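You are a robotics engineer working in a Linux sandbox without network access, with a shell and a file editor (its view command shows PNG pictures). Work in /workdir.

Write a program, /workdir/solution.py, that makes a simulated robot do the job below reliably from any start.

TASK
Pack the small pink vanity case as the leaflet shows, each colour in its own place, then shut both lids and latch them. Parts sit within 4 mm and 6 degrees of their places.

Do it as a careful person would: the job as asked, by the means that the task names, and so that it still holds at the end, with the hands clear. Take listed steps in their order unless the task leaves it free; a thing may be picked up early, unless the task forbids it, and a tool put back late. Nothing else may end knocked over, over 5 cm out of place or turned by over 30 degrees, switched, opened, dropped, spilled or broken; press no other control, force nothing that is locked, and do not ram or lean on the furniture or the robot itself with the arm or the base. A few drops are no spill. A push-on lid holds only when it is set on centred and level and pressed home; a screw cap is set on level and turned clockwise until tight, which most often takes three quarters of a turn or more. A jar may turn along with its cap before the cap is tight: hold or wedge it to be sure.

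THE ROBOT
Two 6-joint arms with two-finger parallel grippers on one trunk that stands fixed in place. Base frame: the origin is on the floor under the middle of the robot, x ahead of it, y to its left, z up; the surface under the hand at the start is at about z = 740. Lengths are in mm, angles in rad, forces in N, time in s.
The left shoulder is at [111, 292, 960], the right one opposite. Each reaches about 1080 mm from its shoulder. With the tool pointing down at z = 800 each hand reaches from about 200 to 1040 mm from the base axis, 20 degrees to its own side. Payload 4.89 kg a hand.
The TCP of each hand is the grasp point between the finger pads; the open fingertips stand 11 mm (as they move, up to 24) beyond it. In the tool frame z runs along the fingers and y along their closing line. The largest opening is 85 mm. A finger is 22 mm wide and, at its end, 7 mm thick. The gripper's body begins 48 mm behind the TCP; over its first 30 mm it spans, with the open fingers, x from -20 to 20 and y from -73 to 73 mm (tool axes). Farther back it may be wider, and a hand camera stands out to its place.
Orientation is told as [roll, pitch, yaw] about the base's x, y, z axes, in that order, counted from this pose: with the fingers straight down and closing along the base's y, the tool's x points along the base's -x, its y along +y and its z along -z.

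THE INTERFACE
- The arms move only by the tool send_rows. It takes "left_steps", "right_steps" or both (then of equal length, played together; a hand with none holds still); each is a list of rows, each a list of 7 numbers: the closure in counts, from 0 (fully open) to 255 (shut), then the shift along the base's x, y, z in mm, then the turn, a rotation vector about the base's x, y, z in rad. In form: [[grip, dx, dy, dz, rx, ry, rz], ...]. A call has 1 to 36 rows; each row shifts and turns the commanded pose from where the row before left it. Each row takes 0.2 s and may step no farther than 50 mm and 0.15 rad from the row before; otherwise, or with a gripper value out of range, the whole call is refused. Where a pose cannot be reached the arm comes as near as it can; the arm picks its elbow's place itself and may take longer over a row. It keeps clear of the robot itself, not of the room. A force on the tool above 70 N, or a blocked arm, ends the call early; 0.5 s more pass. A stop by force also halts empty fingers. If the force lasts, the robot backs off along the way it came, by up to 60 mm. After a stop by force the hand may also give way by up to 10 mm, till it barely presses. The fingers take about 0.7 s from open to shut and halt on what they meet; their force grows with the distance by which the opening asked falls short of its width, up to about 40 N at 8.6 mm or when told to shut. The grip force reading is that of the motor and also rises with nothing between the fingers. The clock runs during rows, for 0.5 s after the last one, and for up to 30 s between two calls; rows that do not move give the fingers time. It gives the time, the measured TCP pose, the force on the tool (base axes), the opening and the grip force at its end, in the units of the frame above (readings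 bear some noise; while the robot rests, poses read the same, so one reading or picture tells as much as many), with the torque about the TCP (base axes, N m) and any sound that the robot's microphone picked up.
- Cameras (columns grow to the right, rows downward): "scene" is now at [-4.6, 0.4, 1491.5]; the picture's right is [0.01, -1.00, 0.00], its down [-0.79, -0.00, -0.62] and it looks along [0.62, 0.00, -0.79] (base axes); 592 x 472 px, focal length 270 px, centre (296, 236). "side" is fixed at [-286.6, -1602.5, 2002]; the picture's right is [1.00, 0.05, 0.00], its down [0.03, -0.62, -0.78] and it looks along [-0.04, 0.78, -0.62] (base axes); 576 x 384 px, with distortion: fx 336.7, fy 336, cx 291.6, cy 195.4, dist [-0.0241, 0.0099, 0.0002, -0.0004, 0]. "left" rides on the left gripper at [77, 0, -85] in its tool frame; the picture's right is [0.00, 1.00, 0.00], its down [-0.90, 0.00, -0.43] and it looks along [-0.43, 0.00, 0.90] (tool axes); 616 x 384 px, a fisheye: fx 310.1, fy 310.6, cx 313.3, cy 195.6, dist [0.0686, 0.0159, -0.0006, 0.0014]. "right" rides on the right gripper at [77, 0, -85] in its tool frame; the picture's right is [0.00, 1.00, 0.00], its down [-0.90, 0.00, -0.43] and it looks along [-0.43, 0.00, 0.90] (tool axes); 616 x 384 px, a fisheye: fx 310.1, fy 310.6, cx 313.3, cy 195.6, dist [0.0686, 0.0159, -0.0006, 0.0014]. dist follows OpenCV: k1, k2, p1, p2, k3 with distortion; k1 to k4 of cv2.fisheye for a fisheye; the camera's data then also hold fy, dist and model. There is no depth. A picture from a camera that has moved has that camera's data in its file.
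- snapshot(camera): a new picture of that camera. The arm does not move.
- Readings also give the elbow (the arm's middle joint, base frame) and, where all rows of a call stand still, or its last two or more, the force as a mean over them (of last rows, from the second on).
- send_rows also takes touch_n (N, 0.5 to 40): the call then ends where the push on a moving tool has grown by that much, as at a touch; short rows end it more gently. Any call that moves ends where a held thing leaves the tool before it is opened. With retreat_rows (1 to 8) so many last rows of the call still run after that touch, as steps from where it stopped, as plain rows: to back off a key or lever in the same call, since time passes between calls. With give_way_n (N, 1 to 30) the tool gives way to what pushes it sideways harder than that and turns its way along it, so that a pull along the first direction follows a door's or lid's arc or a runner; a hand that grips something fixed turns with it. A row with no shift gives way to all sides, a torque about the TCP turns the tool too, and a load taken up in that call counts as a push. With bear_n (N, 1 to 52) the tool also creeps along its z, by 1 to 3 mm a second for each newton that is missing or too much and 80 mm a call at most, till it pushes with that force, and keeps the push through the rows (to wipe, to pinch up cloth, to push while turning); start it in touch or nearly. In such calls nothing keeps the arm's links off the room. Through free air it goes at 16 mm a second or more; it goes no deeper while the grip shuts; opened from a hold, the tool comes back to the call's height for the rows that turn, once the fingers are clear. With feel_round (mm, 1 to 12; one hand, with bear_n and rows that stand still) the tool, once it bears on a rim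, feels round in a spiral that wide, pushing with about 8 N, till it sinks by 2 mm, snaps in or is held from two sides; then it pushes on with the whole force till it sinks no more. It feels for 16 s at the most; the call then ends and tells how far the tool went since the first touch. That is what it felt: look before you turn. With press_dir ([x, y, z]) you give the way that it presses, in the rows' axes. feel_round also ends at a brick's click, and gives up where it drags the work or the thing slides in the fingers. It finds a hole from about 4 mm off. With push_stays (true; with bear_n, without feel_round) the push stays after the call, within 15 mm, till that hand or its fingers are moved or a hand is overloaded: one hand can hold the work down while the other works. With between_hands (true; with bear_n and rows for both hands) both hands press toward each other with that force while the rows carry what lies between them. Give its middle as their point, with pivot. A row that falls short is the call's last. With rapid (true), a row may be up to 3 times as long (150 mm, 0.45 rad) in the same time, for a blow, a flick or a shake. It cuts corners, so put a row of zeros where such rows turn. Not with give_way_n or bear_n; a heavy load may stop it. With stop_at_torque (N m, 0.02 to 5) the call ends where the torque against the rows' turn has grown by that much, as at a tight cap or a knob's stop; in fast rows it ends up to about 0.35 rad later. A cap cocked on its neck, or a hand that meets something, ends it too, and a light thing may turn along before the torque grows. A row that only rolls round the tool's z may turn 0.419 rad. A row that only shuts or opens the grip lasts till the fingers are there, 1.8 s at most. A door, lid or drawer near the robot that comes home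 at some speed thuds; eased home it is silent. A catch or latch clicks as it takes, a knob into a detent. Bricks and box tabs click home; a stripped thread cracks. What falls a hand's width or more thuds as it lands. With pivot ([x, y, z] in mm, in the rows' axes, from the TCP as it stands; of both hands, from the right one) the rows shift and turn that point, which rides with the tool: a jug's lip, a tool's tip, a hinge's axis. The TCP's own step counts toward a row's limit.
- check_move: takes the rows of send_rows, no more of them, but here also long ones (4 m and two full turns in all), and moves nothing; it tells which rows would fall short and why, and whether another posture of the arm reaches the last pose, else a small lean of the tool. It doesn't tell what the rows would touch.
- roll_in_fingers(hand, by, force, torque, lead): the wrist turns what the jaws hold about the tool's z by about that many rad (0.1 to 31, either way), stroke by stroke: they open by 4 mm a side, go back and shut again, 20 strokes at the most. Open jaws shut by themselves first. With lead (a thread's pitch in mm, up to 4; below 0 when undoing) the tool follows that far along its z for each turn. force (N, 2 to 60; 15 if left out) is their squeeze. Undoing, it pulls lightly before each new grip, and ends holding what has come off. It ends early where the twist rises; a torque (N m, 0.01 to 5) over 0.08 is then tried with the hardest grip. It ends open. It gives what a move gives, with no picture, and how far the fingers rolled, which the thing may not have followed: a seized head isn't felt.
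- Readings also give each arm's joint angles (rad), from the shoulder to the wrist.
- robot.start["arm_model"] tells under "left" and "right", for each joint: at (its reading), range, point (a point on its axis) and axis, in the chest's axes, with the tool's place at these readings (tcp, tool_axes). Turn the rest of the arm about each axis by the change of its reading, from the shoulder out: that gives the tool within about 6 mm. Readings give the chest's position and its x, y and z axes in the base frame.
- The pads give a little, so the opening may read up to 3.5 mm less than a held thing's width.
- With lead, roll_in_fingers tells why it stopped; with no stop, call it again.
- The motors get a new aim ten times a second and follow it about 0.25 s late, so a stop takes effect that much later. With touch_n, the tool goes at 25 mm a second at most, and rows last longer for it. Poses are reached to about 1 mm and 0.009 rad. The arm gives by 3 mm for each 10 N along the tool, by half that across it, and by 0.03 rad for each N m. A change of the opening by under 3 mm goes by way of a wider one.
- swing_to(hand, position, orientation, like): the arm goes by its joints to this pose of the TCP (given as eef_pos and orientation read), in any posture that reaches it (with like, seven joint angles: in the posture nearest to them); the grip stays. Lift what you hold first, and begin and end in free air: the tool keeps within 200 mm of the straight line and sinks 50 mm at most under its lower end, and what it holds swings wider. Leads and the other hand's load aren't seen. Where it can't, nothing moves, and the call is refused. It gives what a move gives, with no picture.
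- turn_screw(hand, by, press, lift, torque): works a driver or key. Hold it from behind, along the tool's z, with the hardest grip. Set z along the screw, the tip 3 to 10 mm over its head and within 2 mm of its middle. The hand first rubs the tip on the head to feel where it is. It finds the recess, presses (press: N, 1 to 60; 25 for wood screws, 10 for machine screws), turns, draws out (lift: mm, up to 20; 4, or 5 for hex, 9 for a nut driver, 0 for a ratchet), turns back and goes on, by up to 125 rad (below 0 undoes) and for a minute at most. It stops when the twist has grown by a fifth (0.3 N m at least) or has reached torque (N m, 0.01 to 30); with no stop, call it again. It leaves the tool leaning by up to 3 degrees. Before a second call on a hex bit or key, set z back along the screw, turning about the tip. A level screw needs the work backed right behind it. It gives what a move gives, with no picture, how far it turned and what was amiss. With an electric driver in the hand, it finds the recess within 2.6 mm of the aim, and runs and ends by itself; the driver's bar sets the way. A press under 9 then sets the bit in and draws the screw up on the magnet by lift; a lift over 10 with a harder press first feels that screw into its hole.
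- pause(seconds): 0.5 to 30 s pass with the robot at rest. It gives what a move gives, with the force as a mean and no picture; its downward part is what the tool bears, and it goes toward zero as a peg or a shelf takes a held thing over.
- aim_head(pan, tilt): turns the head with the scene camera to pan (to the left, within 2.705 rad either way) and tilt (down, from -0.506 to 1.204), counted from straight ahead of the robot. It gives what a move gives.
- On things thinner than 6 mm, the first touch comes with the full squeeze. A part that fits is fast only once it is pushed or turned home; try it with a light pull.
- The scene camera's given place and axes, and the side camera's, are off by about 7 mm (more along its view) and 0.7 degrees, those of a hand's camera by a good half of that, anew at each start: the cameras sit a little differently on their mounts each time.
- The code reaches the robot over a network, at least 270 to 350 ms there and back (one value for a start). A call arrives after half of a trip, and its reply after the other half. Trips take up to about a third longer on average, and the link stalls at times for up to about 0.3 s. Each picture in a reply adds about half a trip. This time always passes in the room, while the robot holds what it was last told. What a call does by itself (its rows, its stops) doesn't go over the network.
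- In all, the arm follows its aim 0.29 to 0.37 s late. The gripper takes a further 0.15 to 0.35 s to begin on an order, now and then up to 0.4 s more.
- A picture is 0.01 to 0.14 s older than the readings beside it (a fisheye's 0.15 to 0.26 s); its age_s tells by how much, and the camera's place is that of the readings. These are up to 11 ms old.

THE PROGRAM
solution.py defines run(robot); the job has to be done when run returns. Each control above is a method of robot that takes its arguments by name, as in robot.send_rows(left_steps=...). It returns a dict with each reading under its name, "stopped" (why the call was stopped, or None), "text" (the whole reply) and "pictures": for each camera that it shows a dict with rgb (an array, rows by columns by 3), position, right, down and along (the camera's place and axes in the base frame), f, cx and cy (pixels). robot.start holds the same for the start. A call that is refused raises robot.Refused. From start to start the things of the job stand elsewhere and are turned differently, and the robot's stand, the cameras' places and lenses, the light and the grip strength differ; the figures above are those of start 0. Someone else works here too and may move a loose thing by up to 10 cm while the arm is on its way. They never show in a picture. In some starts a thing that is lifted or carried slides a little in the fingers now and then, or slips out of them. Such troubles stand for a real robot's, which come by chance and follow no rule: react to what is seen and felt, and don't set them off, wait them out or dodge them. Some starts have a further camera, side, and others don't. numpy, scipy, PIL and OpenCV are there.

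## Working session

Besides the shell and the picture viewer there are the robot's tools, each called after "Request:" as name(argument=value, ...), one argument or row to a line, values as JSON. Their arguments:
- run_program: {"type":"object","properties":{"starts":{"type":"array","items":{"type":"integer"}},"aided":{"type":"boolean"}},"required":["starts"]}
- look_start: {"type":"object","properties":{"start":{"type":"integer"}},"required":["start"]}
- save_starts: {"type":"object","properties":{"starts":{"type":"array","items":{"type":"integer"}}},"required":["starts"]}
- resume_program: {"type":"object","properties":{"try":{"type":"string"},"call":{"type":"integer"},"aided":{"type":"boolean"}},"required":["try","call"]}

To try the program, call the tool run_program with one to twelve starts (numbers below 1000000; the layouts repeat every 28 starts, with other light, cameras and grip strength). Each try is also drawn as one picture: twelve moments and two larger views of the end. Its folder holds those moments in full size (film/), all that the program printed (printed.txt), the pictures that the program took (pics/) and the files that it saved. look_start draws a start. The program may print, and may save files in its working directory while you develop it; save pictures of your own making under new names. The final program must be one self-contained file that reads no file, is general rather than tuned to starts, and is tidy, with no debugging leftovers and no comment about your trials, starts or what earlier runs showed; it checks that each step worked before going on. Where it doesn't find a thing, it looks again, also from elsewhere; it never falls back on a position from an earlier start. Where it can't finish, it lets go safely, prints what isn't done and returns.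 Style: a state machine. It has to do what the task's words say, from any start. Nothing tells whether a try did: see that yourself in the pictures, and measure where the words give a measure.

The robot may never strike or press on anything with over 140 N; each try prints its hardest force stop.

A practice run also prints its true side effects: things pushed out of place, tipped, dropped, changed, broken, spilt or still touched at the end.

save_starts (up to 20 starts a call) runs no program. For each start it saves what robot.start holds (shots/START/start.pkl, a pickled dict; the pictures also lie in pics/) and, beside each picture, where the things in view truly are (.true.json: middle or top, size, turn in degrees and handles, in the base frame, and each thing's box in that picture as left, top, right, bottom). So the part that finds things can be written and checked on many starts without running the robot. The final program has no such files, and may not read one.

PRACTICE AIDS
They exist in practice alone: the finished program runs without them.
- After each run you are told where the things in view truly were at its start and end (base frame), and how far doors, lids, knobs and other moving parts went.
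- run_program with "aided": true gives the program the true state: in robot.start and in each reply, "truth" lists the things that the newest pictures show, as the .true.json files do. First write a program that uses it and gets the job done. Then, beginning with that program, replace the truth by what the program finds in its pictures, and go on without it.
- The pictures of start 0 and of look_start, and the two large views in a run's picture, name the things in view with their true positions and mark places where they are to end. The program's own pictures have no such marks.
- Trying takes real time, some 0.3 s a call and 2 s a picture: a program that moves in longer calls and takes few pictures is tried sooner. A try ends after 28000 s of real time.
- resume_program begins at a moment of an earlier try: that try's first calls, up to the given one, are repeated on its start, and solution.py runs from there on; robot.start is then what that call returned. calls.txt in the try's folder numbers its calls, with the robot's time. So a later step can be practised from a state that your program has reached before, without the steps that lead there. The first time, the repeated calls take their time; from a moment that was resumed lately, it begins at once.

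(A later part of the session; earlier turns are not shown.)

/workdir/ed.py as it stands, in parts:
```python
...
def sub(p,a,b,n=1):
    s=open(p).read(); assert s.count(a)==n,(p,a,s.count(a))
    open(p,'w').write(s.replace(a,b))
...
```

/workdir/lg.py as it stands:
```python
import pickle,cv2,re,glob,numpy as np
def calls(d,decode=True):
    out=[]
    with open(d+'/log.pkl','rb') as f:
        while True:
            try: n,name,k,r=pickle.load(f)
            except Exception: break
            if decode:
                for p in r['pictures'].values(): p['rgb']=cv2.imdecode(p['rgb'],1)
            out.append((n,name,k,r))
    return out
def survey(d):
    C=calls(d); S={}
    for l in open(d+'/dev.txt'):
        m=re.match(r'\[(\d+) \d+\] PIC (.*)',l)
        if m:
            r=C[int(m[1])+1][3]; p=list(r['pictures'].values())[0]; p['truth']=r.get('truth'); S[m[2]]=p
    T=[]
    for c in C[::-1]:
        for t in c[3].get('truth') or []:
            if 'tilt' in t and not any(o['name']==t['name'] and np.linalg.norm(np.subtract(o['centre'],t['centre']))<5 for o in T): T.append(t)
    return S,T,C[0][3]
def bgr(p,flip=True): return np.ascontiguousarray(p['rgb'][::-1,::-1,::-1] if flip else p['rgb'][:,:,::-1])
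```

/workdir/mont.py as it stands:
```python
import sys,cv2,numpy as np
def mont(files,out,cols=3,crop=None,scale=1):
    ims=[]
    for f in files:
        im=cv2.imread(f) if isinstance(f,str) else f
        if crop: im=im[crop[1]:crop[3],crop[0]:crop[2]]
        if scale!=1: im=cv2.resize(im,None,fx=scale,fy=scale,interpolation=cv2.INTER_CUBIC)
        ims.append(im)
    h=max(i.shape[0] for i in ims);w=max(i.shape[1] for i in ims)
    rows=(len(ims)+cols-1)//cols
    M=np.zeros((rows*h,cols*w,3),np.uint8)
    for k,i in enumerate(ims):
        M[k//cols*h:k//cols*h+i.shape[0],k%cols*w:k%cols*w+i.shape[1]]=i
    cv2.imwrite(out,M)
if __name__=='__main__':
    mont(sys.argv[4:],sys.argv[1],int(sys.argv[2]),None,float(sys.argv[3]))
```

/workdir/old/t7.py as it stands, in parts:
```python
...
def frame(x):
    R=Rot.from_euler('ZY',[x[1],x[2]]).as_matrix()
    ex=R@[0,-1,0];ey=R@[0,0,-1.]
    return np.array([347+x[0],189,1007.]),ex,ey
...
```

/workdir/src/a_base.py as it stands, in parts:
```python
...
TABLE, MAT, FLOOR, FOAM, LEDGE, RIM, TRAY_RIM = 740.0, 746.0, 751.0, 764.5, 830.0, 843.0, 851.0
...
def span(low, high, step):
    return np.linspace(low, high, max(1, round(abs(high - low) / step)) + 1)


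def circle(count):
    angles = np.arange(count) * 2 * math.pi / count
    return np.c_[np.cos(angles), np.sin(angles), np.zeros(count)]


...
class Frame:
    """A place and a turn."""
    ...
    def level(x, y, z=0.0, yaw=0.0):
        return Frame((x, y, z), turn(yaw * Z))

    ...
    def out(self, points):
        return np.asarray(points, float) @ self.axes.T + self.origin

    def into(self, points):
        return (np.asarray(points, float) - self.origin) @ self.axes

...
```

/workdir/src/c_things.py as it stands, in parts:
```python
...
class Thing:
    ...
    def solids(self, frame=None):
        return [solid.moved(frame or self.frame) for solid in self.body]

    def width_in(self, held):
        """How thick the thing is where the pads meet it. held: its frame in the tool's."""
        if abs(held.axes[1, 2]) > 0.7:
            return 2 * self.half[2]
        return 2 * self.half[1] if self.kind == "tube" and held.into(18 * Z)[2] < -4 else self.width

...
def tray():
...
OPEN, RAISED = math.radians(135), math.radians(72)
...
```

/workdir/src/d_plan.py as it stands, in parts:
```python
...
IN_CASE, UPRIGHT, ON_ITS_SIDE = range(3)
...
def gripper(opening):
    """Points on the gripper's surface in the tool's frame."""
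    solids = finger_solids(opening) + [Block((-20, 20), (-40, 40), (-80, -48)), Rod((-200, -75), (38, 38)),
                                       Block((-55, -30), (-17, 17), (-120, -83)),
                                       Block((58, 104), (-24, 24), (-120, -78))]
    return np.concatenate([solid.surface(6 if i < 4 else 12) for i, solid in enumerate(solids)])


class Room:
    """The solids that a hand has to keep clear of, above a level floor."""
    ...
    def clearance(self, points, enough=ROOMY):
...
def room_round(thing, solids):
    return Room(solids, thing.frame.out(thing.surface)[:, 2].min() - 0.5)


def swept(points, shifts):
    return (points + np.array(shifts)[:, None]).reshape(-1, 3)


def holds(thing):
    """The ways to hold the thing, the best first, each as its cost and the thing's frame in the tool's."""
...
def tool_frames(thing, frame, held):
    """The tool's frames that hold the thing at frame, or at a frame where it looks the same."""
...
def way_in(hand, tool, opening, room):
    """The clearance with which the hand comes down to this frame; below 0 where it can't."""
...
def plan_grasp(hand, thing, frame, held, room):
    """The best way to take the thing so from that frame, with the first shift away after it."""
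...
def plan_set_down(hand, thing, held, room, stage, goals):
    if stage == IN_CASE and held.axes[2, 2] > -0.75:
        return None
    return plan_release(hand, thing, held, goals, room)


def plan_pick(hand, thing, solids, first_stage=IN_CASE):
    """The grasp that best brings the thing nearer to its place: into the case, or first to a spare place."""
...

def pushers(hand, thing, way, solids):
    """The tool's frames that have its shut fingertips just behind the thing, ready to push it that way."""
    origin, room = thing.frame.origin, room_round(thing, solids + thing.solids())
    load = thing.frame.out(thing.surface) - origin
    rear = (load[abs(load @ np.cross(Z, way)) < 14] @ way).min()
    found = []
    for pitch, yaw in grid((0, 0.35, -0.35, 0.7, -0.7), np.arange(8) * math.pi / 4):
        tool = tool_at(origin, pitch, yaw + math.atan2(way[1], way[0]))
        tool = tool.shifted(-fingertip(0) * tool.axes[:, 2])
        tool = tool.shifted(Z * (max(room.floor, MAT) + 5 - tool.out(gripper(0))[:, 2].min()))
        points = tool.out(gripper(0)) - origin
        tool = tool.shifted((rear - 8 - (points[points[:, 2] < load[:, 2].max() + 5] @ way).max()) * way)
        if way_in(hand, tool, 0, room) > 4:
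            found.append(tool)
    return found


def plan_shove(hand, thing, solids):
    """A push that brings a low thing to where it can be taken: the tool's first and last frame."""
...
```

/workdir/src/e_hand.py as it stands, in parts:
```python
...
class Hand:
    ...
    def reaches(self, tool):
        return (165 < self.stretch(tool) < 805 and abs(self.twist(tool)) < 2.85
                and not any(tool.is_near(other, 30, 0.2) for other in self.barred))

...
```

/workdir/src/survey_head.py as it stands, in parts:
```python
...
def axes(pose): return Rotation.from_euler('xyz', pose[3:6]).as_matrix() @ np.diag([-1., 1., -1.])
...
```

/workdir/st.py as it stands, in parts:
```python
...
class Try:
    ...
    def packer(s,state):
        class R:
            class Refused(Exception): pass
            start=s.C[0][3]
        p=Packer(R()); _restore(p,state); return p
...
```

```bash
cd /workdir; tail -n 32 runs/038_start133/dev.txt | cut -c1-200; grep -n "tray" runs/038_start133/dev.txt | head -5| cut -c1-200; cat src/c_things.py
```

```text
[256 592] sits brown skin tint at [-82.6 -41.1 787.5] 0.61 [-1.62 -1.06  0.  ] 3
[256 592] == choose cream skin tint
[257 598] plan tray 0 0.00 0.21 3.36 26 [-56.6 -56.6  14. ]
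[257 598] == approach tray
[260 602] hover tray at [ -18.5 -304.8  766.8] 0.19 [-1.6  -0.41  2.09]
[260 602] others []
[260 602] == search tray
[266 614] found tray at [ -30.2 -243.2  765.2] 0.90
[266 614] == choose tray
[266 614] plan tray NONE
[266 614] == make_room tray
[266 614] == search tray
[266 614] cpu 3.6
[272 629] found tray at [ -30.1 -243.2  765.3] 0.90
[272 629] == choose tray
[272 629] plan tray NONE
[272 629] == make_room tray
[272 629] == search tray
[272 629] cpu 3.4
[278 644] found tray at [ -30.1 -243.   765. ] 0.89
[278 644] == choose tray
[278 644] plan tray NONE
[278 644] == make_room tray
[278 644] == search tray
[278 644] cpu 4.0
[284 660] found tray at [ -29.9 -243.2  765.4] 0.90
[284 660] == choose tray
[284 660] plan tray NONE
[284 660] == make_room tray
[284 660] == give_up tray
[284 660] cpu 3.5
[285 666] == clear_away tray
31:[48 122] found tray at [ -16.9 -304.4  764.7] 0.91
38:[51 129] others [('back d', 0.47, 0.64), ('tray', 0.8, 0.67)]
57:[70 177] others [('tray', 0.82, 0.74)]
269:[257 598] plan tray 0 0.00 0.21 3.36 26 [-56.6 -56.6  14. ]
270:[257 598] == approach tray


# ======== The things, and finding them ========

# hue and its half width in degrees, then the ranges of saturation and of brightness (the table's is 1)
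COLOURS = {
    "red": (-2, 9, 0.48, 1.0, 0.35, 2.0), "pink": (-21, 17, 0.22, 0.52, 0.5, 2.0),
    "purple": (-76, 24, 0.2, 1.0, 0.2, 2.0), "orange": (22, 8, 0.52, 1.0, 0.58, 2.0),
    "teal": (170, 17, 0.2, 1.0, 0.28, 2.0), "yellow": (47, 9, 0.38, 1.0, 0.45, 2.0),
    "blue": (227, 16, 0.18, 1.0, 0.28, 2.0), "cream": (35, 12, 0.13, 0.43, 0.58, 2.0),
    "brown": (21, 13, 0.3, 1.0, 0.22, 0.75), "gold": (39, 6, 0.52, 1.0, 0.35, 2.0),
    "lemon": (49, 12, 0.33, 1.0, 0.42, 2.0), "green": (143, 12, 0.24, 1.0, 0.22, 2.0),
    "lilac": (-84, 16, 0.14, 0.58, 0.38, 2.0), "rose": (-16, 20, 0.08, 0.5, 0.42, 2.0),
    "white": (0, 360, -1.0, 0.2, 0.7, 3.0), "grey": (0, 360, -1.0, 0.23, 0.42, 3.0),
    "dark": (0, 360, -1.0, 0.3, -1.0, 0.66),
}


def ramp(value, middle, width):
    return np.clip(0.5 + (value - middle) / width, 0, 1)


def largest(v):
    return np.maximum(np.maximum(v[..., 0], v[..., 1]), v[..., 2])


def foam_gain(views, case):
    """The gain for each colour that makes the foam grey and the table about 1."""
    spots = case.out(grid((-55, -25, 25, 55), span(-50, 50, 5), [FOAM]))
    foam = np.nanmedian(np.concatenate([view.sample(view.rgb, spots) for view in views]), 0)
    return np.array([0.415, 0.402, 0.42]) / foam


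class ColourView(View):
    """A hand camera's picture in the case's frame, with the colours evened out. lenient: for shade and sheen."""

    def __init__(self, picture, mount, case, gain, fingers, lenient):
        super().__init__(picture)
        self.lenient = lenient
        self.correct(mount, case)
        self.even = cv2.GaussianBlur((self.rgb * gain).astype(np.float32), (0, 0), 0.6)
        self.hsv = cv2.cvtColor(np.minimum(self.even, float(252 * gain.min())), cv2.COLOR_RGB2HSV)
        self.open = np.ones_like(self.grey)
        for solid in fingers:
            cv2.fillConvexPoly(self.open, cv2.convexHull(self.project(solid.surface(12)).round().astype(np.int32)), 0)
        self.open = cv2.erode(self.open, np.ones((5, 5)))
        self.glare = ramp(np.sort(self.rgb, 2), 243, 20) @ np.float32([0, 2, 1])
        self.maps = {}

    def like(self, colour):
        """How much each pixel looks like that colour."""
        if colour not in self.maps:
            hue, width, s0, s1, v0, v1 = COLOURS[colour]
            if self.lenient:
                width, s0, s1, v0, v1 = width + 3, 0.6 * s0, s1 + 0.1, 0.45 * v0, 1.7 * v1
            h, s, v = cv2.split(self.hsv)
            self.maps[colour] = (ramp(-abs(wrap(h - hue, 360)), -width - 6 * self.glare, 8)
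                                 * ramp(s, s0 * 0.64 ** self.glare, 0.1) * ramp(-s, -s1, 0.1)
                                 * ramp(v, v0, 0.14) * ramp(-v, -v1, 0.14))
        return self.maps[colour]

    def standing_out(self, colour):
        """Where that colour shows. White, like the table's own, shows only as the bright side of an edge."""
        if colour != "white":
            return self.like(colour)
        grey = self.even.mean(2)
        return ramp(grey / (cv2.GaussianBlur(grey, (0, 0), 4) + 0.01), 1, 0.04) * self.like("grey")

    def sees(self, points, blockers):
        """Which points are in the picture, and hidden neither by the fingers nor by these solids."""
        seen = self.sample(self.open, points) > 0.5
        for solid in blockers:
            seen &= ~solid.hides(points, self.camera.origin)
        return seen


class Block:
    """A box-shaped solid."""

    def __init__(self, xs, ys, zs, frame=Frame()):
        self.low, self.high = np.sort([xs, ys, zs], axis=1).T.astype(float)
        self.frame = frame

    def moved(self, frame):
        return Block(*zip(self.low, self.high), frame @ self.frame)

    def corners(self):
        return self.frame.out(grid(*zip(self.low, self.high)))

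    def surface(self, step):
        points = grid(*(span(low, high, step) for low, high in zip(self.low, self.high)))
        return self.frame.out(points[((points == self.low) | (points == self.high)).any(1)])

    def distance(self, points):
        q = self.frame.into(points)
        gap = np.maximum(self.low - q, q - self.high)
        return np.sqrt(np.maximum(gap, 0) ** 2 @ np.ones(3)) + np.minimum(largest(gap), 0)

    def hides(self, points, eye):
        q = self.frame.into(points)
        way = self.frame.into(eye) - q + 1e-9
        a, b = (self.low - q) / way, (self.high - q) / way
        return np.maximum(largest(np.minimum(a, b)), 0.01) < np.minimum(-largest(-np.maximum(a, b)), 1)


class Rod:
    """A round solid along its frame's z."""

    def __init__(self, zs, radii, frame=Frame()):
        self.zs, self.radii, self.frame = zs, radii, frame

    def moved(self, frame):
        return Rod(self.zs, self.radii, frame @ self.frame)

    def corners(self):
        return self.frame.out(np.concatenate([circle(24) * r + z * Z for z, r in zip(self.zs, self.radii)]))

    def surface(self, step):
        ring = circle(round(2 * math.pi * max(self.radii) / step)) * max(self.radii)
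        return self.frame.out(np.concatenate([ring + z * Z for z in span(self.zs[0], self.zs[-1], step)]))

    def distance(self, points):
        q = self.frame.into(points)
        side = np.hypot(q[..., 0], q[..., 1]) - max(self.radii)
        end = np.maximum(self.zs[0] - q[..., 2], q[..., 2] - self.zs[-1])
        return np.hypot(np.maximum(side, 0), np.maximum(end, 0)) + np.minimum(np.maximum(side, end), 0)


class Thing:
    """A part to pack. pieces: what pictures show of it, with the colours. The fingers close along its y."""

    def __init__(self, name, kind, width, place, pieces, telling=0, body=None):
        self.name, self.kind, self.width, self.place, self.pieces = name, kind, width, place, pieces
        self.body = body or [piece for piece, _ in pieces]
        self.hulls = [piece.corners() for piece, _ in pieces]
        self.half = np.concatenate([solid.corners() for solid in self.body]).max(0)
        self.telling, self.slack = pieces[telling], 4.5 if kind == "box" else 8
        self.step = name.split()[-1]
        self.frame, self.score, self.packed = None, 0.0, False

    def surface(self):
        return np.concatenate([solid.surface(max(self.half) / 6) for solid in self.body])

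    def solids(self, frame=None):
        return [solid.moved(frame or self.frame) for solid in self.body]

    def width_in(self, held):
        """How thick the thing is where the pads meet it. held: its frame in the tool's."""
        if abs(held.axes[1, 2]) > 0.7:
            return 2 * self.half[2]
        return 2 * self.half[1] if self.kind == "tube" and held.into(18 * Z)[2] < -4 else self.width

    def same_place(self, frame, other, within=6.0):
        """Whether these frames are, for this thing, much the same."""
        moved = np.concatenate(self.hulls) @ (other.axes - frame.axes).T
        turned = self.half[2] * abs(other.axes - frame.axes)[:, 2].max() if self.kind == "tube" else abs(moved).max()
        return (abs(frame.into(other.origin)) < within + 0.04 * self.half).all() and turned < 1.5 * within

    def outline(self, view, frame, spacing=3.0):
        """The pieces' visible outlines: points in the thing's frame, outward normals in the picture, pieces."""
        eye = frame.into(view.camera.origin)[2]
        found, nearer = [], []
        for i in sorted(range(len(self.hulls)), key=lambda i: abs(self.hulls[i][:, 2].mean() - eye)):
            uv = view.project(frame.out(self.hulls[i]))
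            order = cv2.convexHull(uv.astype(np.float32), returnPoints=False)[:, 0]
            order = np.r_[order, order[0]]
            sides = np.diff(uv[order], axis=0)
            lengths = np.r_[0, np.cumsum(np.linalg.norm(sides, axis=1))]
            count = int(np.clip(lengths[-1] / spacing, 4, 270 / spacing))
            along = (np.arange(count) + 0.5) * lengths[-1] / count
            points = np.stack([np.interp(along, lengths, c) for c in self.hulls[i][order].T], 1)
            normals = unit(sides[:, ::-1] * (1, -1))
            at, keep = view.project(frame.out(points)), np.ones(count, bool)
            for corners, outward in nearer:
                keep &= ((at[:, None] - corners) * outward).sum(-1).max(1) > 1
            nearer.append((uv[order[:-1]], normals))
            found.append((points[keep], normals[np.searchsorted(lengths, along) - 1][keep], np.full(keep.sum(), i)))
        return [np.concatenate(column) for column in zip(*found)]

    def evidence(self, view, uv, normals, pieces, gap):
        """How much the picture shows an edge at uv, with the piece's colour inside it."""
        normals = normals.reshape(len(uv), *[1] * (uv.ndim - 2), 2)
        inside, outside = (pixels(view.even, uv + side * gap * normals) for side in (-1, 1))
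        contrast = np.sqrt((inside - outside) ** 2 @ np.ones(3)) / ((inside + outside) @ np.ones(3) / 3 + 0.4)
        likeness = np.zeros(contrast.shape)
        for i in set(pieces):
            likeness[pieces == i] = pixels(view.like(self.pieces[i][1]), (uv - max(gap, 2) * normals)[pieces == i])
        return np.nan_to_num(contrast), np.nan_to_num(likeness)

    def match(self, views, frame, blockers, shifts=np.zeros((1, 3)), gap=1.5):
        """How well the pictures show the thing at each shift from frame, and how many pictures' worth they show."""
        total, worth = np.zeros(len(shifts)), 0.0
        for view in views:
            if not np.isfinite(view.sample(view.grey, frame.origin)):
                continue
            points, normals, pieces = self.outline(view, frame, 2 * gap)
            points = frame.out(points)
            seen = view.sees(points, blockers)
            if seen.mean() > 0.3:
                uv = view.project(points[seen, None] + shifts)
                contrast, likeness = self.evidence(view, uv, normals[seen], pieces[seen], gap)
                total += (np.clip(contrast / 0.1 - 0.15, 0, 1) * likeness).sum(0) / len(seen)
                worth += seen.mean()
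        return total / (worth + 0.25), worth

    def refine(self, views, frame, blockers, doubt, basis=np.eye(3), reaches=(5, 3, 2)):
        """Lays the outline onto the pictures' edges. doubt: how far frame may shift and turn, in basis's axes."""
        def placed(x):
            return frame.nudged(np.r_[basis @ x[:3], basis @ x[3:]])

        def misses(x):
            now = placed(x)
            return np.concatenate([((view.project(now.out(points)) - uv) * normals).sum(1)
                                   for view, points, uv, normals in edges])

        x = np.zeros(6)
        for reach in reaches:
            edges, now, offsets = [], placed(x), span(-reach, reach, 0.5)
            for view in views:
                points, normals, pieces = self.outline(view, now)
                uv = view.project(now.out(points))
                contrast, likeness = self.evidence(view, uv[:, None] + normals[:, None] * offsets[:, None],
                                                   normals, pieces, 0.8)
                rough, strength = peaks(contrast * (0.1 + likeness) * (1 - 0.4 * (offsets / reach) ** 2), offsets)
                found = peaks(np.where(abs(offsets - rough[:, None]) < 1.6, contrast, 0), offsets)[0]
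                good = (strength > 0.015) & view.sees(now.out(points), blockers)
                edges.append((view, points[good], (uv + normals * found[:, None])[good], normals[good]))
            x = solve(misses, x, np.zeros(6), np.array(doubt, float) / 3, 0.2 * reach, 1)
        return placed(x)


def divider(name, slot):
    pieces = [(Block((-89, 89), (-1.5, 1.5), (-30, 30)), "rose")]
    return Thing(name + " divider", "divider", 3, Frame.level(slot, 0, FLOOR + 30, QUARTER), pieces)


def lipstick(colour, hole):
    pieces = [(Rod((-36, -11), (10.6, 10.6)), colour), (Rod((-11, -6), (10.6, 10.6)), "gold"),
              (Rod((-6, 36), (10.6, 10.6)), colour)]
    return Thing(colour + " lip colour", "tube", 21.5, Frame.level(*hole[:2], FLOOR + 36), pieces, 2)


def lacquer(colour, hole):
    pieces = [(Rod((-36, -1, 4), (14, 14, 9)), colour), (Rod((4, 36), (8.5, 7.6)), "grey")]
    return Thing(colour + " nail lacquer", "tube", 16, Frame.level(*hole[:2], FLOOR + 36), pieces)


def tint(colour, hole):
    pieces = [(Rod((-36.5, 10.5, 14.5), (17.6, 17.6, 12.5)), colour), (Rod((14.5, 36.5), (12, 12)), "gold")]
    return Thing(colour + " skin tint", "tube", 24, Frame.level(*hole[:2], FLOOR + 36.5), pieces,
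                 int(colour == "cream"))


def tray():
    xs, ys = (-87.5, 87.5), (-117, 117)
    pieces = [(Block((-84, 84), (-113.6, 113.6), (0.9, 1)), "dark"), (Block((-22, 22), (-3, 3), (19.9, 20)), "grey")]
    body = ([Block(xs, ys, (-20, -17)), Block((-22, 22), (-3, 3), (-17, 20)), Block((-1.5, 1.5), ys, (-17, -7))]
            + [Block((84.5 * s, 87.5 * s), ys, (-17, 1)) for s in (1, -1)]
            + [Block(xs, (114 * s, 117 * s), (-17, 1)) for s in (1, -1)])
    return Thing("tray", "tray", 6, Frame.level(0, 0, LEDGE + 20, QUARTER), pieces, 0, body)


def box(colour, length, back, left):
    xs = (-length / 2, length / 2)
    pieces = [(Block(xs, (-26, 26), (-10, 9.9)), "grey" if colour == "white" else colour),
              (Block(xs, (-26, 26), (9.9, 10)), colour)]
    return Thing(colour + " box", "box", 52, Frame.level(57.7 * back, 42.6 * left, LEDGE + 12.3), pieces, 1)


def packing_list():
    """The parts in the leaflet's order, each with the place that the leaflet shows for its colour."""
    return [divider("back", SLOTS[0]), divider("front", SLOTS[1]),
            *map(lipstick, ("red", "pink", "purple", "orange"), HOLES[:4]),
            *map(lacquer, ("teal", "yellow", "blue"), HOLES[4:7]), *map(tint, ("cream", "brown"), HOLES[7:]), tray(),
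            box("green", 90, 1, 1), box("lemon", 70, 1, -1), box("lilac", 90, -1, 1), box("white", 90, -1, -1)]


CELL = 4.0
SURE = {"divider": 0.55, "tube": 0.55, "tray": 0.8, "box": 0.7}
FAIR = 0.82
OPEN, RAISED = math.radians(135), math.radians(72)
BODY = Block((-125, 125), (-95, 95), (MAT, RIM))
SHELL = ([Block((119.5 * s, 125 * s), (-95, 95), (MAT, RIM)) for s in (1, -1)]
         + [Block((-125, 125), (89.5 * s, 95 * s), (MAT, RIM)) for s in (1, -1)]
         + [Block((111 * s, 120 * s), (-90, 90), (LEDGE - 5, LEDGE)) for s in (1, -1)])
PADDING = Block((-120, 120), (-90, 90), (MAT, FOAM))
LATCHES = {"back latch": 75, "front latch": -75}


def lid_frame(side, angle):
    """The hinge of the left (1) or right (-1) lid."""
    return Frame((0, 97 * side, RIM), turn(-side * angle * X))


def lid_solids(side, angle):
    """That lid; the right one with its open latches."""
    hinge = lid_frame(side, angle)
    latches = [Block((x - 22, x + 22), (-228, -168), (812, 872), hinge @ lid_frame(side, OPEN).inverse())
               for x in LATCHES.values() if side < 0]
    return [Block((-125, 125), (0, -97 * side), (0, 35), hinge)] + latches


def leaflet_solids(foot):
    sheet = Block((0, 6), (-215, 215), (0, 300), foot @ Frame(axes=turn(LEAFLET_LEAN * Y)))
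    return [sheet, Block((60, 200), (-215, 215), (0, 110), foot), Block((120, 200), (-215, 215), (0, 220), foot)]


def footprint(half, yaw):
    """A filter, in cells of the map, that answers to a patch with this rectangular outline."""
    cells = CELL * np.arange(-(max(half) // CELL) - 6, max(half) // CELL + 7)
    gap = Block((-half[0], half[0]), (-half[1], half[1]), (-99, 99), Frame.level(0, 0, 0, yaw)).distance(
        grid(cells, cells, [0])).reshape(len(cells), -1)
    return -gap * np.exp(-(gap / 6) ** 2)


def likely_spots(thing, views, area, blockers, heights, half):
    """Where the pictures agree on a patch of the thing's colour and this size: x, y and yaw, the likeliest first."""
    xs, ys = (np.arange(*limits, CELL) for limits in area)
    points = grid(xs, ys, heights)
    total, count = np.zeros(len(points)), np.zeros(len(points))
    for view in views:
        seen = view.sees(points, blockers)
        total += seen * np.nan_to_num(view.sample(view.standing_out(thing.telling[1]), points))
        count += seen
    agreed = ((total / (count + 0.5)) ** 2).reshape(len(xs), len(ys), -1).max(2)
    yaws = np.arange(45) * math.pi / 45
    if thing.kind == "tube":
        answers = np.array([cv2.GaussianBlur(agreed, (0, 0), 7 / CELL)])
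    else:
        answers = np.array([cv2.filter2D(agreed, -1, footprint(half, yaw)) for yaw in yaws])
    best = answers.max(0)
    tops = np.argwhere((best == cv2.dilate(best, np.ones((7, 7)))) & (best > 0.02))
    return [(xs[i], ys[j], yaws[answers[:, i, j].argmax()]) for i, j in sorted(tops, key=lambda top: -best[tuple(top)])]


def settle(thing, views, frames, blockers, reach):
    """The best fit of a resting thing that starts near one of these frames, with its score."""
    shifts = grid(span(-reach, reach, 4.5), span(-reach, reach, 4.5), [0])
    near = sorted((view for view in views if view.sees(frames[0].origin, blockers)),
                  key=lambda view: np.linalg.norm(view.camera.origin - frames[0].origin))[:3]
    starts = []
    for frame in frames:
        scores = thing.match(near, frame, blockers, shifts, 3.0)[0]
        starts.append((scores.max(), Frame(frame.origin + shifts[scores.argmax()], frame.axes)))
    fits = []
    for _, frame in starts[:1] + sorted(starts[1:], key=lambda start: -start[0])[:2]:
        standing = thing.kind == "tube" and frame.axes[2, 2] > 0.9
        doubt = (10, 10, 3) + ((0.005, 0.005, 1e-4) if standing else (0.06, 0.06, 0.3))
        frame = thing.refine(views, frame, blockers, doubt, reaches=(6, 4, 3, 2))
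        odds = 0.75 if thing.kind == "divider" and abs(frame.axes[2, 1]) > 0.08 else 1
        fits.append((odds * thing.match(views, frame, blockers)[0][0], frame))
    return max(fits, key=lambda fit: fit[0])


def patches(thing):
    """For each way in which the thing may rest: the heights and half size of the patch that tells it."""
    if thing.kind == "divider":
        return [([45], (89, 7)), ([5], (89, 30))]
    middle = thing.telling[0].corners()[:, 2].mean() + thing.half[2]
    return [([thing.half[0], middle] if thing.kind == "tube" else [middle], thing.half[:2])]


def lying(x, y, z, yaw, lean=QUARTER):
    """The frame of a tube on its side, with its top toward yaw."""
    return Frame((x, y, z), turn(yaw * Z) @ turn(lean * Y))


def resting_frames(thing, x, y, yaw, floor):
    """The frames in which the thing may rest with its telling patch here, the upright one first."""
    frames = [Frame.level(x, y, floor + thing.half[2], yaw)]
    if thing.kind == "tube":
        middle = thing.telling[0].corners().mean(0)
        for lean in (QUARTER,) if floor < MAT else (QUARTER, 1.05, 0.6):
            z = floor + thing.half[0] * math.sin(lean) + (thing.half[2] + middle[2]) * math.cos(lean)
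            frames += [lying(x, y, z, way, lean) @ Frame(-middle) for way in np.arange(20) * math.pi / 10]
    if thing.kind == "divider":
        frames += [Frame.level(x, y, floor + 2 + 28 * math.cos(lean), yaw) @ Frame(axes=turn(lean * X))
                   for lean in (QUARTER, *np.outer((1, -1), (0.3, 0.6, 0.9, 1.2)).flat)]
    return frames


def tumble(thing, views, frame, blockers):
    """The best fit, starting from frame, of a thing that may lie any way on whatever is under it. With its score."""
    ways = grid((0, -1, 1), (0, -1, 1), [0] if thing.kind == "tube" else (0, -1, 1)) * 16 / max(thing.half)
    for reach in (1, 1, 0.7, 0.5, 0.35, 0.25):
        shifts = reach * grid(*[span(-14, 14, 7)] * 3)
        frames = [frame @ Frame(axes=turn(reach * way)) for way in ways]
        scores = np.array([thing.match(views, frame, blockers, shifts, 1.5 + 2 * reach)[0] for frame in frames])
        best_frame, best_shift = np.unravel_index(scores.argmax(), scores.shape)
        frame = frames[best_frame].shifted(shifts[best_shift])
    frame = thing.refine(views, frame, blockers, (6, 6, 6, 0.2, 0.2, 0.2))
    return thing.match(views, frame, blockers)[0][0], frame


def locate(thing, views, area, blockers, taken, floor=(TABLE + MAT) / 2):
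    """Searches the area for the thing, away from the solids that are taken. Gives the best score and frame."""
    def spots():
        for heights, half in patches(thing):
            yield from [spot for spot in likely_spots(thing, views, area, blockers, floor + np.array(heights), half)
                        if all(solid.distance(np.r_[spot[:2], solid.frame.origin[2]]) > 2 for solid in taken)][:most]

    on_table, best = floor < MAT, (0.0, None)
    most, apart = 6 if on_table else 2, 12 if thing.kind == "divider" else 5
    for spot in spots():
        reach = 9 if thing.kind == "box" else 18
        score, frame = settle(thing, views, resting_frames(thing, *spot, floor), blockers, reach)
        starts = [frame, frame @ Frame(axes=turn(math.pi * Y))][:1 + (thing.kind == "tube" and frame.axes[2, 2] < 0.5)]
        fits = [(score, frame)] + [settle(thing, views, [start], blockers, 0) for start in starts[1:]]
        dev("ends" if len(fits) > 1 else None, thing.name, score, fits[-1][0])
        if not on_table:
            tumbled = (tumble(thing, views, start, blockers) for start in starts)
            fits += [(0.9 * score, frame) for score, frame in tumbled]
        for score, frame in fits:
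            if score > best[0] and not any(solid.distance(frame.origin) < apart for solid in taken):
                best = score, frame
        if best[0] > SURE[thing.kind]:
            break
    return best
```

View /workdir/runs/038_start133/film.png

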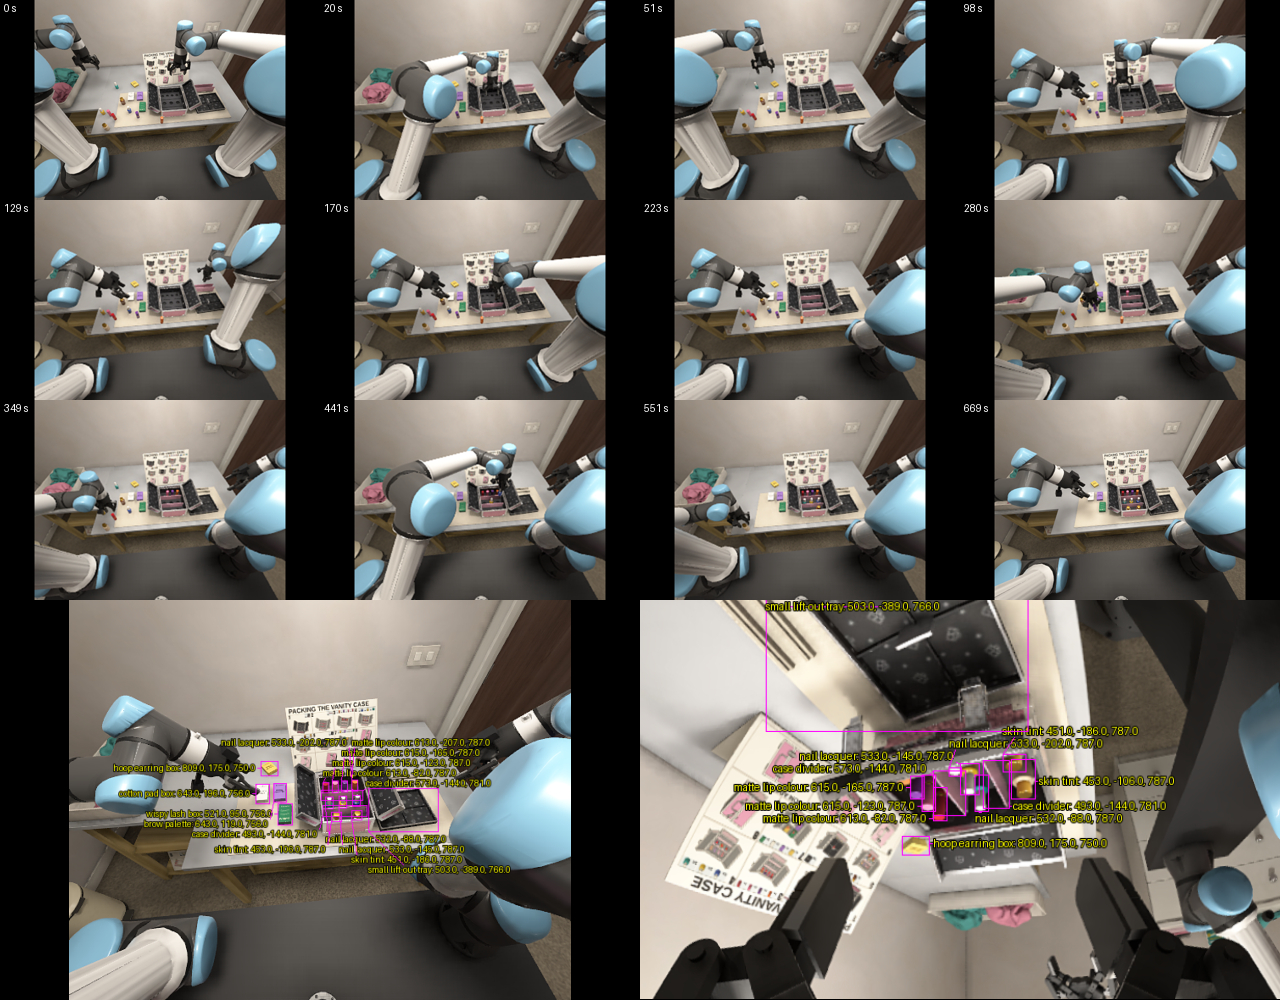

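```bash
cd /workdir; cat > t32.py <<'E'
from st import *
T=Try('runs/038_start133'); s=[x for x in T.S if x[1]=='make_room'][0]; print(s[0]); p=T.packer(s[2]); t=p.thing; h=p.hand
print(t.frame.origin,t.frame.yaw)
for ang in (OPEN,RAISED):
    p.lid_angles[-1]=ang
    sol=p.solids(t); room=room_round(t,sol); there=Room(sol,TABLE)
    for c,held in holds(t):
        w=t.width_in(held); r=[]
        for tool in tool_frames(t,t.frame,held):
            r.append((tool.axes[:,2].round(2).tolist(),h.reaches(tool),round(float(room.clearance(tool.out(gripper(w+6)))),1),round(float(way_in(h,tool,w+6,room)),1)))
        g=plan_grasp(h,t,t.frame,held,room)
        print(round(c),r,g and (g.opening,g.away),g and bool(plan_set_down(h,t,held,there,IN_CASE,[t.place])))
p.lid_angles[-1]=OPEN
sol=p.solids(t)
for way in circle(16): print(way,len(pushers(h,t,way,sol)), room.clearance(swept(t.frame.out(t.surface)+3*Z,np.outer(span(10,58,15),way))))
E
export OMP_NUM_THREADS=1 OPENBLAS_NUM_THREADS=1; timeout 300 python t32.py
```

```text
266
[ -30.2  -243.2   765.24] 0.06421449896213867
0 [([-0.0, -0.0, -1.0], True, -5.6, -8.7), ([-0.0, -0.0, -1.0], True, -8.2, -8.7)] None None
3 [([-0.21, -0.02, -0.98], True, -3.7, -9.7), ([0.2, 0.01, -0.98], True, -18.4, -18.4)] None None
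3 [([0.2, 0.01, -0.98], True, -18.4, -18.4), ([-0.21, -0.02, -0.98], False, -16.3, -1.0)] None None
5 [([-0.41, -0.03, -0.91], True, -8.5, -11.2), ([0.4, 0.02, -0.92], True, -20.5, -21.5)] None None
5 [([0.4, 0.02, -0.92], True, -20.5, -21.5), ([-0.41, -0.03, -0.91], False, -16.1, -1.0)] None None
8 [([-0.59, -0.04, -0.81], True, -13.3, -14.1), ([0.58, 0.03, -0.81], True, -21.3, -1.0)] None None
8 [([0.58, 0.03, -0.81], True, -21.3, -1.0), ([-0.59, -0.04, -0.81], False, -13.3, -1.0)] None None
0 [([-0.0, -0.0, -1.0], True, 12.0, 2.1), ([-0.0, -0.0, -1.0], True, 12.0, 2.1)] (26, array([ -0., -80.,  14.])) True
3 [([-0.21, -0.02, -0.98], True, 12.0, 12.0), ([0.2, 0.01, -0.98], True, 12.0, -1.9)] (26, array([ -0., -80.,  14.])) True
3 [([0.2, 0.01, -0.98], True, 12.0, -1.9), ([-0.21, -0.02, -0.98], False, 12.0, -1.0)] None None
5 [([-0.41, -0.03, -0.91], True, 12.0, 2.7), ([0.4, 0.02, -0.92], True, 12.0, -1.7)] (26, array([ -0., -80.,  14.])) True
5 [([0.4, 0.02, -0.92], True, 12.0, -1.7), ([-0.41, -0.03, -0.91], False, 12.0, -1.0)] None None
8 [([-0.59, -0.04, -0.81], True, 12.0, -8.0), ([0.58, 0.03, -0.81], True, 12.0, -1.0)] None None
8 [([0.58, 0.03, -0.81], True, 12.0, -1.0), ([-0.59, -0.04, -0.81], False, 12.0, -1.0)] None None
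[1. 0. 0.] 5 12.0
[0.92 0.38 0.  ] 19 3.6237010406009915
[0.71 0.71 0.  ] 16 -4.663993719880182
[0.38 0.92 0.  ] 32 -5.052083812822389
[0. 1. 0.] 32 -4.977250621807457
[-0.38  0.92  0.  ] 34 -4.902417430792525
[-0.71  0.71  0.  ] 35 -4.663993719880182
[-0.92  0.38  0.  ] 16 3.6237010406009915
[-1.  0.  0.] 5 12.0
[-0.92 -0.38  0.  ] 0 12.0
[-0.71 -0.71  0.  ] 0 12.0
[-0.38 -0.92  0.  ] 0 12.0
[-0. -1.  0.] 0 12.0
[ 0.38 -0.92  0.  ] 0 12.0
[ 0.71 -0.71  0.  ] 0 12.0
[ 0.92 -0.38  0.  ] 1 12.0
```

```bash
cd /workdir; cat ed.py; cp -r src old/src_v8; cat > e1.py <<'E'
from ed import *
sub(P,'''def pushers(hand, thing, way, solids):
    """The tool's frames that have its shut fingertips just behind the thing, ready to push it that way."""
    origin, room = thing.frame.origin, room_round(thing, solids + thing.solids())
    load = thing.frame.out(thing.surface) - origin
    rear = (load[abs(load @ np.cross(Z, way)) < 14] @ way).min()
    found = []
''','''def pushers(hand, thing, way, solids):
    """The tool's frames from which its shut fingertips push the thing that way: behind it, or inside the tray."""
    room, inside, across = room_round(thing, solids + thing.solids()), thing.kind == "tray", np.cross(Z, way)
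    origin = thing.frame.origin + 25 * inside * across
    load = thing.frame.out(thing.surface) - origin
    met = load[abs(load @ across) < 14] @ way
    rear, found = met[met > 50].min() if inside else met.min(), []
''')
sub(P,"max(room.floor, MAT) + 5 - tool","max(room.floor, MAT) + 5 + 5 * inside - tool")
E
PYTHONPATH=. python e1.py; cat > t33.py <<'E'
from st import *
NOTE.verbose=False
rng=np.random.default_rng(int(sys.argv[1]))
for d in sys.argv[2:]:
    T=Try('runs/'+d); s=[x for x in T.S if x[1]=='approach']
    for x in s:
        p=T.packer(x[2])
        if p.thing.kind=='tray': break
    else: continue
    t=p.thing; h=p.hand; f0=t.frame; print(d,h.case.origin,f0.origin,f0.yaw); res=collections.Counter()
    for i in range(25):
        a=rng.uniform(0,2*np.pi); r=rng.uniform(40,100)
        t.frame=Frame.level(*(f0.origin+r*np.array([np.cos(a),np.sin(a),0])),f0.yaw+rng.uniform(-.3,.3)*(i%2))
        sol=p.solids(t)
        if Room(sol,0).clearance(t.frame.out(t.surface))<1: continue
        t0=time.process_time()
        if p.plan_pick(t): res['pick']+=1
        else:
            sh=plan_shove(h,t,sol)
            res['shove' if sh else 'NONE']+=1
            print('  ',t.frame.origin,round(t.frame.yaw,2),NOTE.lines[-1] if sh else 'NONE',sh and t.frame.into(sh[0].origin),round(time.process_time()-t0,1))
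    print(res)
E
export OMP_NUM_THREADS=1 OPENBLAS_NUM_THREADS=1; timeout 500 python t33.py 0 038_start133 038_start130 038_start131 > o1.txt & timeout 500 python t33.py 1 038_start132 038_start134 038_start135 > o2.txt; wait; cat o1.txt o2.txt
```

```text
H='src/e_hand.py'; P='src/d_plan.py'; J='src/f_job.py'; T='src/c_things.py'; A='src/a_base.py'; B='src/b_calib.py'
def sub(p,a,b,n=1):
    s=open(p).read(); assert s.count(a)==n,(p,a,s.count(a))
    open(p,'w').write(s.replace(a,b))
def between(p,a,b,new):
    s=open(p).read(); i=s.index(a); j=s.index(b,i) if b else len(s); open(p,'w').write(s[:i]+new+s[j:])
038_start133 [ 532.7  -144.81    0.  ] [ -16.87 -304.41  764.67] 0.06647709224514461
   [  24.46 -222.46  764.67] 0.09 shove tray 50 [ 0.09 -1.    0.  ] [ 0.34  0.03 -0.94] [ 16.74 -37.5   17.74] 0.1
   [ -36.96 -242.22  764.67] 0.07 shove tray 50 [ 0.07 -1.    0.  ] [ 0.  0. -1.] [ 25.   -37.5   15.43] 0.2
   [  40.12 -247.93  764.67] 0.15 shove tray 50 [ 0.15 -0.99  0.  ] [-0.05  0.34 -0.94] [ 25.   -37.69  17.74] 0.2
   [ -63.43 -246.52  764.67] -0.04 shove tray 50 [-0.04 -1.    0.  ] [ 0.01  0.34 -0.94] [ 25.   -37.69  17.74] 0.2
   [  60.84 -259.1   764.67] 0.07 shove tray 50 [ 0.07 -1.    0.  ] [ 0.  0. -1.] [ 25.   -33.53  15.43] 0.8
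   [ -42.12 -262.4   764.67] 0.07 shove tray 50 [ 0.07 -1.    0.  ] [ 0.  0. -1.] [ 25.   -39.5   15.43] 0.5
   [  44.41 -256.57  764.67] 0.32 shove tray 50 [-0.95 -0.32  0.  ] [ 0.  0. -1.] [-49.06 -25.    15.43] 0.5
   [-107.4  -268.82  764.67] 0.07 shove tray 50 [ 0.07 -1.    0.  ] [ 0.  0. -1.] [ 25.   -33.53  15.43] 0.3
Counter({'pick': 15, 'shove': 8})
038_start130 [582.7  -44.68   0.  ] [ -70.   -345.89  765.34] 0.41177400777709267
   [ -87.92 -272.89  765.34] 0.41 shove tray 50 [-0.92 -0.4   0.  ] [ 0.  0. -1.] [-49.06 -25.    14.76] 0.4
Counter({'pick': 24, 'shove': 1})
038_start131 [483.33 -95.48   0.  ] [ -51.06 -413.05  765.07] 1.507088854857618
Counter({'pick': 25})
038_start132 [632.38 -44.58   0.  ] [ -39.73 -367.67  765.15] 3.0164676322768034
Counter({'pick': 25})
038_start134 [582.77  54.63   0.  ] [ -41.75 -370.79  765.27] 2.8362162759873066
Counter({'pick': 25})
038_start135 [433.05 -44.58   0.  ] [ -52.25 -400.76  764.96] 1.812787456435239
Counter({'pick': 25})
```

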